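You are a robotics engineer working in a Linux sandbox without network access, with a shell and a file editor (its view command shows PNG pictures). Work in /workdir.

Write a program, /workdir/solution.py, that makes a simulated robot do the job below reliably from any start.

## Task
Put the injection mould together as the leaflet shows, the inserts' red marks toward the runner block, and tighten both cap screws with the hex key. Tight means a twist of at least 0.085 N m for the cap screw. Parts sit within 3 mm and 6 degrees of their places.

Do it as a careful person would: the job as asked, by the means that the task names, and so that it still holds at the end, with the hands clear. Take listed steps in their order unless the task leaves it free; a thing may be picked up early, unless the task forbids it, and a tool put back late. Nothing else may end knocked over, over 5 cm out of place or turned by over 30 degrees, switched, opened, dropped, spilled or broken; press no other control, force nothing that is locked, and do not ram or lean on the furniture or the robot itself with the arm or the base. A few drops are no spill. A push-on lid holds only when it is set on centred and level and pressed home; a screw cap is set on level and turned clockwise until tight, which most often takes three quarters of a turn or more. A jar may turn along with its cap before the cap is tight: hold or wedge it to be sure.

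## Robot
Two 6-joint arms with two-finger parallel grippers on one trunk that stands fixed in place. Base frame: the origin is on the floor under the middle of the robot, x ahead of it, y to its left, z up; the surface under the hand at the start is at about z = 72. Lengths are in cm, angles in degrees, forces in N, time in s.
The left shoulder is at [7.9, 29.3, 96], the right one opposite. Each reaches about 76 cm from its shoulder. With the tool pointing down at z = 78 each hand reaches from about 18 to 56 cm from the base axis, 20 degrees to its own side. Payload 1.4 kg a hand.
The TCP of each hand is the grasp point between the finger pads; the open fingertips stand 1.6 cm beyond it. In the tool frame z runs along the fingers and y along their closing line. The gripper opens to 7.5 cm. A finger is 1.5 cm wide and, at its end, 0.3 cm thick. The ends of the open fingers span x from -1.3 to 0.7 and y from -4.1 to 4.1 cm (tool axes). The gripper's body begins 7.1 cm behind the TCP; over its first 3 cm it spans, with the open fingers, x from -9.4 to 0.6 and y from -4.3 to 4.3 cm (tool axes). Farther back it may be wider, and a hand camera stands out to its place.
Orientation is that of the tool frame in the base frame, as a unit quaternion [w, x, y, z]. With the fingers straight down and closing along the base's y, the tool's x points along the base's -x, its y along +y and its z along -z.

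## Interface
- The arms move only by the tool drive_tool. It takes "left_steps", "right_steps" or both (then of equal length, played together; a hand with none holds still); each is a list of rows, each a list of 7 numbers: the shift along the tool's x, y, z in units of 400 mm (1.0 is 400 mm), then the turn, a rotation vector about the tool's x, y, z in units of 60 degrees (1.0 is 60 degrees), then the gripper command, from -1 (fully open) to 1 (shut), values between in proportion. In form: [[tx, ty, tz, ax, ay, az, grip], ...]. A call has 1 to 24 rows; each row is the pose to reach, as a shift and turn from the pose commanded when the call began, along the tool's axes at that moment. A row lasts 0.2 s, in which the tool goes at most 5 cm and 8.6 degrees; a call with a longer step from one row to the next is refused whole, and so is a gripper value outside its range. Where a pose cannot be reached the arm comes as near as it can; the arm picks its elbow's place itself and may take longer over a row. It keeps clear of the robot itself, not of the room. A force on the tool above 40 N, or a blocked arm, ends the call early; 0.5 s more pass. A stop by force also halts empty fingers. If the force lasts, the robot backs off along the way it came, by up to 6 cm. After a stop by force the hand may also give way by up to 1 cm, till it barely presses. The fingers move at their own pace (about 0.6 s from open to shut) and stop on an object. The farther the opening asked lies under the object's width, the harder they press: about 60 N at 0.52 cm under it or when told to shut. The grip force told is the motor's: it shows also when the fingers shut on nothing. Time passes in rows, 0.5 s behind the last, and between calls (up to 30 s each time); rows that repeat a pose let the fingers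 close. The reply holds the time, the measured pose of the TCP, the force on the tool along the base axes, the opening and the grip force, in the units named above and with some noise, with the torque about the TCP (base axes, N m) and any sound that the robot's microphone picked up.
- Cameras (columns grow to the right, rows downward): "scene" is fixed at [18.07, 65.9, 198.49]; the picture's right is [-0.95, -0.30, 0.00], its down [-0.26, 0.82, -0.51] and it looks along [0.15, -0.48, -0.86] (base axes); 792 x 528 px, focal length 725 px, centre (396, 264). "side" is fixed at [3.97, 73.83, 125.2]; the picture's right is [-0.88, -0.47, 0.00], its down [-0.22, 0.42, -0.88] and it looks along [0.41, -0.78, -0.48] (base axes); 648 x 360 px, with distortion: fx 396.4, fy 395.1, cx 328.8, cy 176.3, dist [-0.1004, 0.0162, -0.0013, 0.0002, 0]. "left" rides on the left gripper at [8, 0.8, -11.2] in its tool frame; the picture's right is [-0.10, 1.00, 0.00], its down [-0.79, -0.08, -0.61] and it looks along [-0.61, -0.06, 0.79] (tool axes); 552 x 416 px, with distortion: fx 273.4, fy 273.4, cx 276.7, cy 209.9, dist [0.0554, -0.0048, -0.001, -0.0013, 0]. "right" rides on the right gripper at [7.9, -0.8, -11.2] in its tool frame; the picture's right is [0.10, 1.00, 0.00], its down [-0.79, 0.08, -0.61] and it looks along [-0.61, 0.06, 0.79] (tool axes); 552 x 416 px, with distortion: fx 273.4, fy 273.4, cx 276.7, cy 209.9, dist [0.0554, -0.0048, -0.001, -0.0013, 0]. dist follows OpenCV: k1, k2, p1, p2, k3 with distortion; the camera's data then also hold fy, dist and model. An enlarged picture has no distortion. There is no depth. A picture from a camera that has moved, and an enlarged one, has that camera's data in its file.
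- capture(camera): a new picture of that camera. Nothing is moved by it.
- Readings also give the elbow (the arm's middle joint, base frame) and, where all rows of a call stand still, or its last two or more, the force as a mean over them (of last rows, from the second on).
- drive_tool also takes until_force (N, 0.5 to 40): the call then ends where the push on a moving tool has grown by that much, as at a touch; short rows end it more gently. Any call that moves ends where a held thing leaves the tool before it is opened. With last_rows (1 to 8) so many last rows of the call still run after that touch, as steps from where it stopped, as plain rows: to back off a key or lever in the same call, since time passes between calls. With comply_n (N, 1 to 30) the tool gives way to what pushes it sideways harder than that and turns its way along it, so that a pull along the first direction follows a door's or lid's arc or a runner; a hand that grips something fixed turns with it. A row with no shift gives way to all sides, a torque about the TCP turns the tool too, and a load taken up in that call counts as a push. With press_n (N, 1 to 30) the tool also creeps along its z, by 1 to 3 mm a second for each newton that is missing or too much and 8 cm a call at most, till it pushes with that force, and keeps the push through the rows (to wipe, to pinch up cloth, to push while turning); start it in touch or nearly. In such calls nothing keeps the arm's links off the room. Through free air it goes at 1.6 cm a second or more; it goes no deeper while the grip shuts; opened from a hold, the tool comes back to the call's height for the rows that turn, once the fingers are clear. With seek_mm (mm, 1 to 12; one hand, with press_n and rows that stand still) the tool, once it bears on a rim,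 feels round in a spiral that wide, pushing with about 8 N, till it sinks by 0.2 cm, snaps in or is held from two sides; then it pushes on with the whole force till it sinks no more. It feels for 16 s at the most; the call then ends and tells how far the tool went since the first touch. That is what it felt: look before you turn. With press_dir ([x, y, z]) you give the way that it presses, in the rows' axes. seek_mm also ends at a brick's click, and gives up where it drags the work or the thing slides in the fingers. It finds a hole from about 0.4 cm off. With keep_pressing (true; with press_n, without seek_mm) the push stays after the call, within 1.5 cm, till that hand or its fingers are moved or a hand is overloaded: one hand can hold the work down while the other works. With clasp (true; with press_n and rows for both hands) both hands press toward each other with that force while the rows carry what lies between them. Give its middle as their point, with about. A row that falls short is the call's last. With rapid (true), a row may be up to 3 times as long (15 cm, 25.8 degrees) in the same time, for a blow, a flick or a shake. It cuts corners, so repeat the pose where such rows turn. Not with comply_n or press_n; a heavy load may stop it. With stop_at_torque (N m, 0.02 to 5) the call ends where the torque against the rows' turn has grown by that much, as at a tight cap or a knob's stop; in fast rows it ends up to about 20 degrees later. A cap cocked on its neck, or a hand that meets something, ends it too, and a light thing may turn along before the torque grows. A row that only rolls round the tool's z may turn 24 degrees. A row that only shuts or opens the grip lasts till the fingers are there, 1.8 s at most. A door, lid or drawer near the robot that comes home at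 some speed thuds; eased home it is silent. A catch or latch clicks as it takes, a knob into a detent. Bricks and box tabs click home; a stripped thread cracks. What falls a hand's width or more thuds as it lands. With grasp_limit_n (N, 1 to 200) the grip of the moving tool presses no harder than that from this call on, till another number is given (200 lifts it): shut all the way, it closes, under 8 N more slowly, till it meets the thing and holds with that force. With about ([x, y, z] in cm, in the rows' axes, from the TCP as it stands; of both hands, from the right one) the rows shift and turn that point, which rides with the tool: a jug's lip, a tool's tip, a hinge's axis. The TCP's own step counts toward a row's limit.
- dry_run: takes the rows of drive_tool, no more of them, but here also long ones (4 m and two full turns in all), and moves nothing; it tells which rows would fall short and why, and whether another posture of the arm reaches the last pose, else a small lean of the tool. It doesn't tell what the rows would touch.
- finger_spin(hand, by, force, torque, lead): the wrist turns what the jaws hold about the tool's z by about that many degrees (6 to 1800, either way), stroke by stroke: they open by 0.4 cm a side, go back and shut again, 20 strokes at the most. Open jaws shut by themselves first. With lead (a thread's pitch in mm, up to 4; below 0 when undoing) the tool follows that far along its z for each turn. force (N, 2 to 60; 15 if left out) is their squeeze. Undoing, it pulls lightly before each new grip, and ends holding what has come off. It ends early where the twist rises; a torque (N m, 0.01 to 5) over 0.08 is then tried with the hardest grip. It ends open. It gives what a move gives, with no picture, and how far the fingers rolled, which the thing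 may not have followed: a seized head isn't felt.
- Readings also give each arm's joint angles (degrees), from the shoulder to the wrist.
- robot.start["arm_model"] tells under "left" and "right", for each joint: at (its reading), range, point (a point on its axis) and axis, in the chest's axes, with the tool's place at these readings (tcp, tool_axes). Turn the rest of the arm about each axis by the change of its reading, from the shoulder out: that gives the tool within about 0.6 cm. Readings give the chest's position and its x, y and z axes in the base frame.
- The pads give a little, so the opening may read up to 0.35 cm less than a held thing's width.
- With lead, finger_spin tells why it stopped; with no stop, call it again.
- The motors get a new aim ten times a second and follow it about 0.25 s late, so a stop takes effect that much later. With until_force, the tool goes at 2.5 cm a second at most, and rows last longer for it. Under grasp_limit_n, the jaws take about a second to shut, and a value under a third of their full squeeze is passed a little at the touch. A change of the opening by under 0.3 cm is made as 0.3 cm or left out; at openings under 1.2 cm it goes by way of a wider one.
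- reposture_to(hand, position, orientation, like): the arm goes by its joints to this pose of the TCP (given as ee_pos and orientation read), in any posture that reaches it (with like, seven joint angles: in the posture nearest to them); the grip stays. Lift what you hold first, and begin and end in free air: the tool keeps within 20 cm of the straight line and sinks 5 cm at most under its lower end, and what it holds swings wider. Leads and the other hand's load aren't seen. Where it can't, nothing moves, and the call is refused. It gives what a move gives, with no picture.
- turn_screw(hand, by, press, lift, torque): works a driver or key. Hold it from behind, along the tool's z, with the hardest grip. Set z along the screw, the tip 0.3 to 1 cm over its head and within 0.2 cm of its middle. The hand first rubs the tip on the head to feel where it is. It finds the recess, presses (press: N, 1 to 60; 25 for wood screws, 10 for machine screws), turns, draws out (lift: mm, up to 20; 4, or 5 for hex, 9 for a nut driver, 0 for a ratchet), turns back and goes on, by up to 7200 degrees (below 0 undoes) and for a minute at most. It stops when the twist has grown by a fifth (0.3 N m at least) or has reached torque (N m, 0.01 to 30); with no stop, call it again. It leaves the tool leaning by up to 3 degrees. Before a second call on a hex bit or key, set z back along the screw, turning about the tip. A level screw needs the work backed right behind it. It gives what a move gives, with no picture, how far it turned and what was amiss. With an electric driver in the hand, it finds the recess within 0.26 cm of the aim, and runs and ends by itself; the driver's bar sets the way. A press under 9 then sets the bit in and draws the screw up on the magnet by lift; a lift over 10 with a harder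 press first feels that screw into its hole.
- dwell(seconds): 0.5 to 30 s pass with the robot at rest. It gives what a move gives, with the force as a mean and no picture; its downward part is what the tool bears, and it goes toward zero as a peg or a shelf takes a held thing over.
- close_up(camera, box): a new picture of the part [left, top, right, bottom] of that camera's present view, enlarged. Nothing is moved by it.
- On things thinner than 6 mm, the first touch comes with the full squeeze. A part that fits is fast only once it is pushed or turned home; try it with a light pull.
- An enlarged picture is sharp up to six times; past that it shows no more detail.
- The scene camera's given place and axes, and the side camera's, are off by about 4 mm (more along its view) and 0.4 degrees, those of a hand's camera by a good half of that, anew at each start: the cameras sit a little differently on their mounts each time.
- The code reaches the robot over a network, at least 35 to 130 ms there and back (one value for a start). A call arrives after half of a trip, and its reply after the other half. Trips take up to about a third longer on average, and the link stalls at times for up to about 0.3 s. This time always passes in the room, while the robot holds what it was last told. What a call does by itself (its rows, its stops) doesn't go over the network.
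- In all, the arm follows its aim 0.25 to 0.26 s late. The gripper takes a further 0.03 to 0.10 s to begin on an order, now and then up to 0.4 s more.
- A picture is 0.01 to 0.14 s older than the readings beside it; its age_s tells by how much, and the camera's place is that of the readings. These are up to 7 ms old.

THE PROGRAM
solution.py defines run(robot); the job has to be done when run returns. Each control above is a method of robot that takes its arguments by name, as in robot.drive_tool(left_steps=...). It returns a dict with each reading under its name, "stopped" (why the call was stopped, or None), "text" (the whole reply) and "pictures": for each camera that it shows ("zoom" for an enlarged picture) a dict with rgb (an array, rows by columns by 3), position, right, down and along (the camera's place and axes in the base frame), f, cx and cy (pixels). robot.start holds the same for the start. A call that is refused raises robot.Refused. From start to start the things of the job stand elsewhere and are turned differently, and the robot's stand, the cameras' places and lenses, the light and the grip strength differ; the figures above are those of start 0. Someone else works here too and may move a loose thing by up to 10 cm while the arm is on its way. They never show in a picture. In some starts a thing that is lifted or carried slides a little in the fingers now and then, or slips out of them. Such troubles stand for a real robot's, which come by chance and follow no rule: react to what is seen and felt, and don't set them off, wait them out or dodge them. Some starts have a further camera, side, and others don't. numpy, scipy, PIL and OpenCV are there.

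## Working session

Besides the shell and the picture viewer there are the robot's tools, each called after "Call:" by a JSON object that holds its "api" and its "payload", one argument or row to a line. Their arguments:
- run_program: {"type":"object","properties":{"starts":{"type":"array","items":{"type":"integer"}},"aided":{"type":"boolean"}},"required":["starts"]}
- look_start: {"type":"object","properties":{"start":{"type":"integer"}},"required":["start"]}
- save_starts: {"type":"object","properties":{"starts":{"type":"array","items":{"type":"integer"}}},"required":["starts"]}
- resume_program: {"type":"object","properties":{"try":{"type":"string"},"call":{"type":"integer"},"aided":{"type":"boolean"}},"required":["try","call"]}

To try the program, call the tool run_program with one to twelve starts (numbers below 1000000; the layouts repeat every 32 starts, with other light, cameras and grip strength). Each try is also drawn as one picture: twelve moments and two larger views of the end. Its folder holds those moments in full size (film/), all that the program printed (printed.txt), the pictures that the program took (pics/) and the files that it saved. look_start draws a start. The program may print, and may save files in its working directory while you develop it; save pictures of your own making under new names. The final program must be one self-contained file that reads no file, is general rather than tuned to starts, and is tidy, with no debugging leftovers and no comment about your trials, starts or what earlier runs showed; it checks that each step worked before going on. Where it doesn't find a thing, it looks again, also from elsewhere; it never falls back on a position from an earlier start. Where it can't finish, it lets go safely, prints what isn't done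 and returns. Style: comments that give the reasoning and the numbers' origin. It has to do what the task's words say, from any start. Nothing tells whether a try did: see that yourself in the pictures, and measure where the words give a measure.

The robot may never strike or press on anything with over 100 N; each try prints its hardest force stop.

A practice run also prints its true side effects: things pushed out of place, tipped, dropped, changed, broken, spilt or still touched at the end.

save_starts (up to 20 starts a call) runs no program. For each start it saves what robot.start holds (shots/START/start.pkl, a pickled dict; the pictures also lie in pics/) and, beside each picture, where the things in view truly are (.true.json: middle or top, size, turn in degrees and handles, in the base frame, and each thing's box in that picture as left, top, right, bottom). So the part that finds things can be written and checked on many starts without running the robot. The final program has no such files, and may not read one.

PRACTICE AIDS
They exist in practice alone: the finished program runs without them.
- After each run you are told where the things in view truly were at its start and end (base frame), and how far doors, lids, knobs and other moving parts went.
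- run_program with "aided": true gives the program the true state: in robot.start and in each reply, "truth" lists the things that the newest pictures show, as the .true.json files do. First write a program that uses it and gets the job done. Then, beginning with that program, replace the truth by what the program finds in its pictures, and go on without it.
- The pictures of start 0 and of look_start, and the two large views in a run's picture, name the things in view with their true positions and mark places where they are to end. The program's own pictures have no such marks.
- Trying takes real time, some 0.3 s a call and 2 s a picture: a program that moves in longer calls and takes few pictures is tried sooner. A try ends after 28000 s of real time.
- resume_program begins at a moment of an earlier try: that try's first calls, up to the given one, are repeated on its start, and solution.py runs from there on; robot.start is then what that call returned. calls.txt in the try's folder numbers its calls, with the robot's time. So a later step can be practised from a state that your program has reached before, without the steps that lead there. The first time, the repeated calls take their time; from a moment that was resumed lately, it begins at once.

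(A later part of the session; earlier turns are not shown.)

Call:
{"api": "run_program", "payload": {
  "starts": [142,143,144,145,146,147,148,149],
  "aided": false
}}

```text
start 142: the program ran to its end; ended at 2406 s after 1795 calls; force stops 0; side effects: none; picture: runs/060_start142/film.png
truly, at the start (base frame, cm): guide pillar middle [49.0, 29.5, 76.0], turned -90.0 degrees; guide pillar middle [49.0, 25.0, 76.0], turned -90.0 degrees; guide pillar middle [49.0, 20.5, 76.0], turned -90.0 degrees; guide pillar middle [49.0, 16.0, 76.0], turned -90.0 degrees; brass sprue pin middle [41.5, 15.6, 74.9], turned -90.0 degrees; runner block middle [37.3, 29.0, 74.0], turned 16.0 degrees; cavity insert middle [28.8, 26.0, 74.0], turned -91.0 degrees; cavity insert middle [22.8, 5.6, 73.9], turned -154.0 degrees; core pin middle [31.7, 3.4, 74.1], turned -127.0 degrees; core pin middle [45.2, 22.0, 74.1], turned 146.0 degrees; core pin middle [54.5, 5.6, 74.1], turned 131.0 degrees; core pin middle [51.9, 18.0, 74.1], turned 24.0 degrees; mould plate middle [24.2, -20.8, 73.5], turned -86.0 degrees; sprue bush middle [32.0, -40.0, 75.4], turned -90.0 degrees; locating ring middle [53.6, -38.8, 73.3], turned 176.0 degrees; cap screw middle [35.6, -45.6, 73.2], turned 170.0 degrees
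truly, at the end (base frame, cm): guide pillar middle [38.0, -18.5, 76.2], turned -135.0 degrees; guide pillar middle [41.2, -0.4, 76.2], turned -165.0 degrees; guide pillar middle [41.2, -18.5, 76.2], turned -165.0 degrees; guide pillar middle [38.0, -0.5, 76.2], turned -136.0 degrees; brass sprue pin middle [39.5, -9.4, 75.0], turned -147.0 degrees; runner block middle [39.5, -9.5, 75.6], turned -90.0 degrees; cavity insert middle [39.6, -13.1, 75.6], turned -90.0 degrees; cavity insert middle [39.5, -5.9, 75.6], turned 90.0 degrees; core pin middle [40.4, -13.8, 76.7], turned -172.0 degrees; core pin middle [38.7, -13.8, 76.7], turned 143.0 degrees; core pin middle [38.7, -5.1, 76.7], turned 114.0 degrees; core pin middle [40.4, -5.2, 76.7], turned -9.0 degrees; mould plate middle [39.7, -9.5, 77.5], turned -90.0 degrees; sprue bush middle [39.6, -9.6, 78.2], turned 16.0 degrees; locating ring middle [39.6, -9.6, 78.7], turned -2.0 degrees; cap screw middle [39.5, -16.4, 76.9], turned 98.0 degrees
The mould is together, and both cap screws are tight.

start 143: the program ran to its end; ended at 2481 s after 1918 calls; force stops 0; side effects: none; picture: runs/060_start143/film.png
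truly, at the start (base frame, cm): guide pillar middle [54.0, 19.5, 76.0], turned -90.0 degrees; guide pillar middle [54.0, 15.0, 76.0], turned -90.0 degrees; guide pillar middle [54.0, 10.5, 76.0], turned -90.0 degrees; guide pillar middle [54.0, 6.0, 76.0], turned -90.0 degrees; brass sprue pin middle [46.5, 5.6, 74.9], turned -90.0 degrees; runner block middle [63.7, 18.8, 73.1], turned 13.0 degrees; cavity insert middle [31.4, -4.8, 74.0], turned 147.0 degrees; cavity insert middle [55.0, -12.5, 74.0], turned 145.0 degrees; core pin middle [28.2, 13.3, 73.3], turned -178.0 degrees; core pin middle [64.6, 6.5, 73.3], turned 163.0 degrees; core pin middle [64.2, 4.3, 73.3], turned 10.0 degrees; core pin middle [41.3, 24.0, 73.3], turned -94.0 degrees; mould plate middle [55.0, -46.5, 73.5], turned -88.0 degrees; sprue bush middle [37.0, -50.0, 75.4], turned -90.0 degrees; locating ring middle [42.0, -39.0, 73.3], turned 29.0 degrees; cap screw middle [46.0, -61.7, 73.2], turned -84.0 degrees
truly, at the end (base frame, cm): guide pillar middle [43.0, -10.5, 76.2], turned -139.0 degrees; guide pillar middle [42.9, -28.5, 76.2], turned -165.0 degrees; guide pillar middle [46.2, -10.5, 76.2], turned -105.0 degrees; guide pillar middle [46.1, -28.5, 76.2], turned 44.0 degrees; brass sprue pin middle [44.5, -19.4, 75.0], turned -7.0 degrees; runner block middle [44.5, -19.5, 75.6], turned 90.0 degrees; cavity insert middle [44.6, -23.1, 75.6], turned -90.0 degrees; cavity insert middle [44.5, -15.8, 75.6], turned 90.0 degrees; core pin middle [45.4, -23.8, 76.7], turned -105.0 degrees; core pin middle [43.8, -23.8, 76.7], turned 135.0 degrees; core pin middle [43.7, -15.2, 76.7], turned -75.0 degrees; core pin middle [45.4, -15.2, 76.7], turned 105.0 degrees; mould plate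 middle [44.6, -19.6, 77.5], turned -91.0 degrees; sprue bush middle [44.5, -19.5, 78.2], turned 0.0 degrees; locating ring middle [44.5, -19.5, 78.7], turned 120.0 degrees; cap screw middle [44.5, -26.4, 76.9], turned 17.0 degrees
the cavity insert has slipped out of the fingers
the cavity insert has slipped out of the fingers
the cap screw isn't held as it should be
the cap screw isn't held as it should be
the cap screw isn't in its place
the hex key doesn't go in
The mould is together, and both cap screws are tight.

start 144: the program ran to its end; ended at 2012 s after 1575 calls; force stops 0; side effects: none; picture: runs/060_start144/film.png
truly, at the start (base frame, cm): guide pillar middle [49.0, 24.5, 76.0], turned -90.0 degrees; guide pillar middle [49.0, 20.0, 76.0], turned -90.0 degrees; guide pillar middle [49.0, 15.5, 76.0], turned -90.0 degrees; guide pillar middle [49.0, 11.0, 76.0], turned -90.0 degrees; brass sprue pin middle [41.5, 10.6, 74.9], turned -90.0 degrees; runner block middle [24.9, -7.5, 74.0], turned 161.0 degrees; cavity insert middle [22.1, 17.6, 73.7], turned 84.0 degrees; cavity insert middle [36.6, 19.2, 74.0], turned -115.0 degrees; core pin middle [57.7, 18.9, 73.3], turned 117.0 degrees; core pin middle [25.8, 7.5, 74.1], turned -14.0 degrees; core pin middle [29.9, 1.0, 74.1], turned -8.0 degrees; core pin middle [52.3, -8.5, 74.1], turned -93.0 degrees; mould plate middle [50.0, -41.5, 73.5], turned -88.0 degrees; sprue bush middle [32.0, -45.0, 75.4], turned -90.0 degrees; locating ring middle [60.3, -47.6, 72.5], turned -17.0 degrees; cap screw middle [49.4, -28.9, 73.2], turned 27.0 degrees
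truly, at the end (base frame, cm): guide pillar middle [37.9, -5.5, 76.2], turned 135.0 degrees; guide pillar middle [37.9, -23.5, 76.2], turned -84.0 degrees; guide pillar middle [41.1, -5.5, 76.2], turned -174.0 degrees; guide pillar middle [41.1, -23.5, 76.2], turned 135.0 degrees; brass sprue pin middle [39.5, -14.5, 75.0], turned -165.0 degrees; runner block middle [39.5, -14.5, 75.6], turned 90.0 degrees; cavity insert middle [39.5, -10.9, 75.6], turned 90.0 degrees; cavity insert middle [39.5, -18.1, 75.6], turned -90.0 degrees; core pin middle [40.3, -10.2, 76.7], turned -152.0 degrees; core pin middle [40.3, -18.8, 76.7], turned -58.0 degrees; core pin middle [38.6, -10.2, 76.7], turned -127.0 degrees; core pin middle [38.7, -18.8, 76.7], turned -123.0 degrees; mould plate middle [39.4, -14.6, 77.5], turned 90.0 degrees; sprue bush middle [39.4, -14.6, 78.2], turned 20.0 degrees; locating ring middle [39.4, -14.6, 78.7], turned 92.0 degrees; cap screw middle [39.5, -7.5, 76.9], turned -85.0 degrees
The mould is together, and both cap screws are tight.

start 145: the program ran to its end; ended at 2719 s after 2125 calls; force stops 0; side effects: none; picture: runs/060_start145/film.png
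truly, at the start (base frame, cm): guide pillar middle [54.0, 29.5, 76.0], turned -90.0 degrees; guide pillar middle [54.0, 25.0, 76.0], turned -90.0 degrees; guide pillar middle [54.0, 20.5, 76.0], turned -90.0 degrees; guide pillar middle [54.0, 16.0, 76.0], turned -90.0 degrees; brass sprue pin middle [46.5, 15.6, 74.9], turned -90.0 degrees; runner block middle [48.7, 41.1, 73.2], turned -118.0 degrees; cavity insert middle [59.9, 29.6, 74.0], turned -129.0 degrees; cavity insert middle [29.7, -9.3, 74.0], turned -165.0 degrees; core pin middle [34.0, 37.5, 73.3], turned 147.0 degrees; core pin middle [51.5, 16.8, 74.1], turned -158.0 degrees; core pin middle [62.8, 17.8, 72.4], turned -90.0 degrees; core pin middle [37.2, -2.2, 74.1], turned -8.0 degrees; mould plate middle [51.7, -33.9, 73.5], turned 87.0 degrees; sprue bush middle [37.0, -40.0, 75.4], turned -90.0 degrees; locating ring middle [33.9, -18.9, 73.3], turned -139.0 degrees; cap screw middle [31.9, -47.6, 73.2], turned -30.0 degrees
truly, at the end (base frame, cm): guide pillar middle [42.8, -18.5, 76.2], turned -165.0 degrees; guide pillar middle [46.1, -0.4, 76.2], turned -84.0 degrees; guide pillar middle [46.1, -18.4, 76.2], turned 124.0 degrees; guide pillar middle [42.9, -0.4, 76.2], turned 45.0 degrees; brass sprue pin middle [44.5, -9.5, 75.0], turned -75.0 degrees; runner block middle [44.5, -9.5, 75.6], turned 90.0 degrees; cavity insert middle [44.5, -5.8, 75.6], turned 90.0 degrees; cavity insert middle [44.5, -13.0, 75.6], turned -90.0 degrees; core pin middle [45.3, -5.1, 76.7], turned -152.0 degrees; core pin middle [43.6, -13.7, 76.7], turned 172.0 degrees; core pin middle [43.7, -5.2, 76.7], turned -91.0 degrees; core pin middle [45.3, -13.8, 76.7], turned -23.0 degrees; mould plate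 middle [44.5, -9.4, 77.5], turned -90.0 degrees; sprue bush middle [44.4, -9.5, 78.2], turned 17.0 degrees; locating ring middle [44.4, -9.5, 78.7], turned -124.0 degrees; cap screw middle [44.5, -16.4, 76.9], turned 101.0 degrees
the runner block didn't stay as it was laid
the core pin didn't stay as it was laid
the hex key doesn't go in
the hex key doesn't go in
The mould is together, and both cap screws are tight.

start 146: the program ran to its end; ended at 2017 s after 1538 calls; force stops 0; side effects: none; picture: runs/060_start146/film.png
truly, at the start (base frame, cm): guide pillar middle [49.0, 19.5, 76.0], turned -90.0 degrees; guide pillar middle [49.0, 15.0, 76.0], turned -90.0 degrees; guide pillar middle [49.0, 10.5, 76.0], turned -90.0 degrees; guide pillar middle [49.0, 6.0, 76.0], turned -90.0 degrees; brass sprue pin middle [41.5, 5.6, 74.9], turned -90.0 degrees; runner block middle [21.5, -3.7, 73.1], turned 8.0 degrees; cavity insert middle [51.4, -2.9, 74.0], turned -111.0 degrees; cavity insert middle [30.7, 5.3, 74.0], turned 100.0 degrees; core pin middle [52.2, 4.8, 74.1], turned 93.0 degrees; core pin middle [46.0, 7.2, 74.1], turned -173.0 degrees; core pin middle [29.0, 0.4, 74.1], turned 39.0 degrees; core pin middle [41.1, 1.5, 73.2], turned 17.0 degrees; mould plate middle [48.5, -52.4, 73.5], turned -102.0 degrees; sprue bush middle [32.0, -50.0, 75.4], turned -90.0 degrees; locating ring middle [28.2, -56.1, 73.3], turned 19.0 degrees; cap screw middle [36.9, -33.4, 73.2], turned -162.0 degrees
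truly, at the end (base frame, cm): guide pillar middle [41.1, -10.5, 76.2], turned -165.0 degrees; guide pillar middle [37.9, -10.5, 76.2], turned 45.0 degrees; guide pillar middle [37.9, -28.5, 76.2], turned -135.0 degrees; guide pillar middle [41.1, -28.5, 76.2], turned -15.0 degrees; brass sprue pin middle [39.5, -19.4, 75.0], turned -135.0 degrees; runner block middle [39.5, -19.5, 75.6], turned 90.0 degrees; cavity insert middle [39.5, -15.9, 75.6], turned 90.0 degrees; cavity insert middle [39.5, -23.1, 75.6], turned -90.0 degrees; core pin middle [38.6, -15.2, 76.7], turned 40.0 degrees; core pin middle [40.3, -15.2, 76.7], turned 43.0 degrees; core pin middle [40.3, -23.8, 76.7], turned -5.0 degrees; core pin middle [38.6, -23.9, 76.7], turned 106.0 degrees; mould plate middle [39.5, -19.5, 77.5], turned 90.0 degrees; sprue bush middle [39.5, -19.5, 78.2], turned 5.0 degrees; locating ring middle [39.5, -19.5, 78.7], turned 154.0 degrees; cap screw middle [39.5, -12.5, 76.9], turned -59.0 degrees
The mould is together, and both cap screws are tight.

start 147: the program ran to its end; ended at 2203 s after 1736 calls; force stops 0; side effects: none; picture: runs/060_start147/film.png
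truly, at the start (base frame, cm): guide pillar middle [54.0, 24.5, 76.0], turned -90.0 degrees; guide pillar middle [54.0, 20.0, 76.0], turned -90.0 degrees; guide pillar middle [54.0, 15.5, 76.0], turned -90.0 degrees; guide pillar middle [54.0, 11.0, 76.0], turned -90.0 degrees; brass sprue pin middle [46.5, 10.6, 74.9], turned -90.0 degrees; runner block middle [31.4, -11.4, 74.0], turned -112.0 degrees; cavity insert middle [43.1, 34.0, 73.2], turned -96.0 degrees; cavity insert middle [34.9, 2.8, 74.0], turned 125.0 degrees; core pin middle [57.9, 19.9, 74.1], turned -30.0 degrees; core pin middle [35.9, 19.1, 74.1], turned -2.0 degrees; core pin middle [37.8, -3.5, 74.1], turned 111.0 degrees; core pin middle [60.1, 11.6, 74.1], turned 58.0 degrees; mould plate middle [43.8, -59.2, 73.3], turned 174.0 degrees; sprue bush middle [37.0, -45.0, 75.4], turned -90.0 degrees; locating ring middle [37.9, -31.3, 73.3], turned 18.0 degrees; cap screw middle [57.8, -28.8, 73.2], turned 43.0 degrees
truly, at the end (base frame, cm): guide pillar middle [46.1, -23.4, 76.2], turned 165.0 degrees; guide pillar middle [42.9, -5.4, 76.2], turned -147.0 degrees; guide pillar middle [42.9, -23.4, 76.2], turned 165.0 degrees; guide pillar middle [46.1, -5.4, 76.2], turned 129.0 degrees; brass sprue pin middle [44.5, -14.4, 75.0], turned -75.0 degrees; runner block middle [44.5, -14.5, 75.6], turned -90.0 degrees; cavity insert middle [44.5, -10.8, 75.6], turned 90.0 degrees; cavity insert middle [44.6, -18.1, 75.6], turned -90.0 degrees; core pin middle [45.4, -10.1, 76.7], turned -176.0 degrees; core pin middle [43.7, -18.7, 76.7], turned -48.0 degrees; core pin middle [45.4, -18.8, 76.7], turned 133.0 degrees; core pin middle [43.7, -10.1, 76.7], turned 55.0 degrees; mould plate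 middle [44.5, -14.4, 77.5], turned -90.0 degrees; sprue bush middle [44.5, -14.4, 78.2], turned 16.0 degrees; locating ring middle [44.5, -14.4, 78.7], turned -158.0 degrees; cap screw middle [44.5, -7.5, 76.9], turned -161.0 degrees
the cavity insert has slipped out of the fingers
the cavity insert has slipped out of the fingers
the cap screw isn't in its place
The mould is together, and both cap screws are tight.

start 148: the program ran to its end; ended at 1966 s after 1486 calls; force stops 0; side effects: none; picture: runs/060_start148/film.png
truly, at the start (base frame, cm): guide pillar middle [54.0, 34.5, 76.0], turned -90.0 degrees; guide pillar middle [54.0, 30.0, 76.0], turned -90.0 degrees; guide pillar middle [54.0, 25.5, 76.0], turned -90.0 degrees; guide pillar middle [54.0, 21.0, 76.0], turned -90.0 degrees; brass sprue pin middle [46.5, 20.6, 74.9], turned -90.0 degrees; runner block middle [32.9, 11.7, 74.0], turned 83.0 degrees; cavity insert middle [36.6, 24.9, 74.0], turned 128.0 degrees; cavity insert middle [47.4, 11.1, 74.0], turned -162.0 degrees; core pin middle [27.5, 15.5, 73.3], turned 38.0 degrees; core pin middle [61.3, 28.3, 74.1], turned 159.0 degrees; core pin middle [42.4, 9.5, 74.1], turned 34.0 degrees; core pin middle [59.9, 32.7, 74.1], turned 58.0 degrees; mould plate middle [58.2, -35.1, 73.5], turned -89.0 degrees; sprue bush middle [37.0, -35.0, 75.4], turned -90.0 degrees; locating ring middle [43.0, -25.7, 73.3], turned 137.0 degrees; cap screw middle [37.7, -21.6, 73.2], turned 115.0 degrees
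truly, at the end (base frame, cm): guide pillar middle [46.1, 4.6, 76.2], turned -135.0 degrees; guide pillar middle [46.1, -13.4, 76.2], turned 105.0 degrees; guide pillar middle [42.9, 4.6, 76.2], turned 71.0 degrees; guide pillar middle [42.9, -13.4, 76.2], turned -136.0 degrees; runner block middle [44.5, -4.5, 75.6], turned -90.0 degrees; cavity insert middle [44.5, -8.0, 75.6], turned -90.0 degrees; cavity insert middle [44.5, -0.8, 75.6], turned 90.0 degrees; core pin middle [43.6, -0.1, 76.7], turned -132.0 degrees; core pin middle [45.4, -0.1, 76.7], turned 131.0 degrees; core pin middle [45.4, -8.7, 76.7], turned -42.0 degrees; core pin middle [43.7, -8.7, 76.7], turned 40.0 degrees; mould plate middle [44.6, -4.3, 77.5], turned -90.0 degrees; sprue bush middle [44.5, -4.3, 78.2], turned -28.0 degrees; locating ring middle [44.5, -4.4, 78.7], turned -89.0 degrees; cap screw middle [44.5, 2.6, 76.9], turned -155.0 degrees; cap screw middle [44.5, -11.4, 76.9], turned 161.0 degrees
The mould is together, and both cap screws are tight.

start 149: the program ran to its end; ended at 2808 s after 2111 calls; force stops 0; side effects: none; picture: runs/060_start149/film.png
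truly, at the start (base frame, cm): guide pillar middle [59.0, 29.5, 76.0], turned -90.0 degrees; guide pillar middle [59.0, 25.0, 76.0], turned -90.0 degrees; guide pillar middle [59.0, 20.5, 76.0], turned -90.0 degrees; guide pillar middle [59.0, 16.0, 76.0], turned -90.0 degrees; brass sprue pin middle [51.5, 15.6, 74.9], turned -90.0 degrees; runner block middle [44.8, 29.0, 74.0], turned -105.0 degrees; cavity insert middle [37.2, 39.4, 73.2], turned -47.0 degrees; cavity insert middle [65.6, 30.5, 74.0], turned 78.0 degrees; core pin middle [62.9, 11.3, 74.1], turned 27.0 degrees; core pin middle [38.3, 4.6, 74.1], turned -4.0 degrees; core pin middle [47.0, 14.7, 74.1], turned -14.0 degrees; core pin middle [51.5, 37.9, 73.3], turned 58.0 degrees; mould plate middle [58.7, -39.3, 73.5], turned -102.0 degrees; sprue bush middle [42.0, -40.0, 75.4], turned -90.0 degrees; locating ring middle [72.4, -35.9, 72.5], turned -52.0 degrees; cap screw middle [44.6, -51.8, 73.1], turned -76.0 degrees
truly, at the end (base frame, cm): guide pillar middle [47.9, -18.4, 76.2], turned -85.0 degrees; guide pillar middle [51.1, -0.4, 76.2], turned 15.0 degrees; guide pillar middle [51.1, -18.4, 76.2], turned 156.0 degrees; guide pillar middle [47.9, -0.4, 76.2], turned -105.0 degrees; brass sprue pin middle [49.4, -9.5, 75.0], turned -45.0 degrees; runner block middle [49.4, -9.5, 75.6], turned -90.0 degrees; cavity insert middle [49.5, -13.1, 75.6], turned -90.0 degrees; cavity insert middle [49.4, -5.8, 75.6], turned 90.0 degrees; core pin middle [50.3, -5.1, 76.7], turned 0.0 degrees; core pin middle [50.3, -13.7, 76.7], turned -23.0 degrees; core pin middle [48.6, -5.1, 76.7], turned -10.0 degrees; core pin middle [48.6, -13.7, 76.7], turned 1.0 degrees; mould plate middle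 [49.5, -9.3, 77.5], turned 90.0 degrees; sprue bush middle [49.5, -9.3, 78.2], turned 97.0 degrees; locating ring middle [49.4, -9.4, 78.7], turned 21.0 degrees; cap screw middle [49.5, -2.5, 76.9], turned -119.0 degrees
the cavity insert isn't where it was
the cavity insert has slipped out of the fingers
the hex key doesn't go in
the hex key has moved in the fingers
The mould is together, and both cap screws are tight.
```

```bash
cd /workdir && cmp solution.py runs/060_start149/solution.py && cmp solution.py runs/059_start140/solution.py && echo same && ./p - <<'E'
import cv2,glob,numpy as np
T=[]
for d in sorted(glob.glob('runs/059_*')+glob.glob('runs/060_*')):
    im=cv2.imread(d+'/film.png')[600:,:640].copy()
    cv2.putText(im,d[-3:],(22,30),0,1,(0,0,255),2);T.append(cv2.resize(im,(640,400)))
T+=[np.zeros_like(T[0])]*2
cv2.imwrite('/tmp/a.png',np.vstack([np.hstack(T[k:k+3]) for k in range(0,12,3)]))
E
```

```text
same
```

View /tmp/a.png

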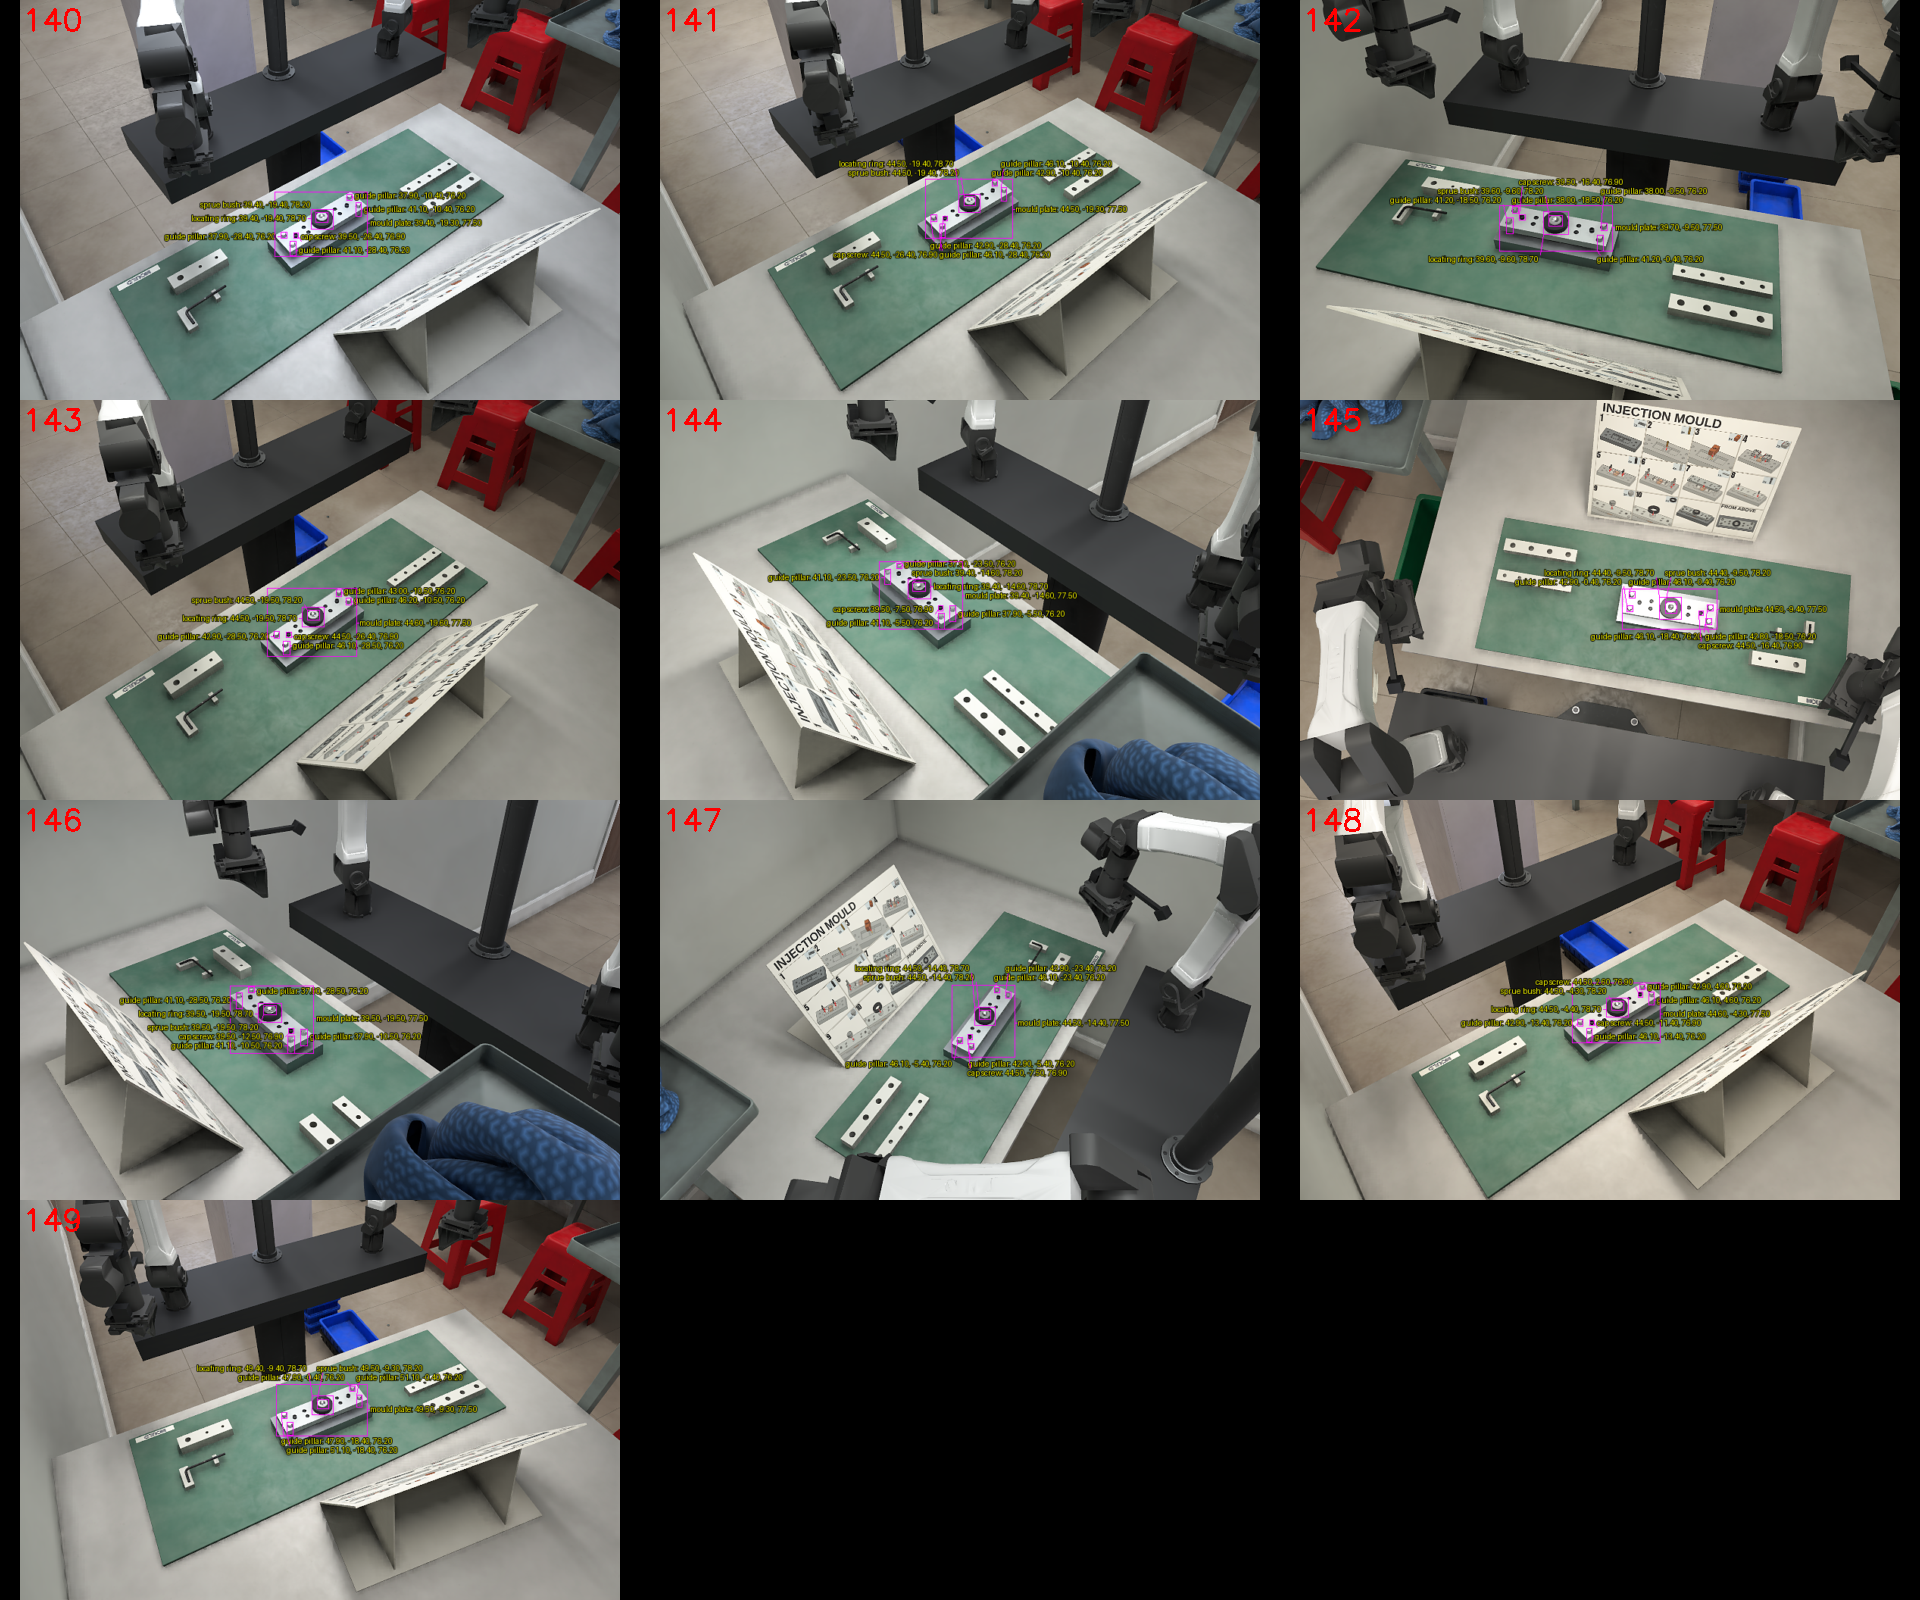

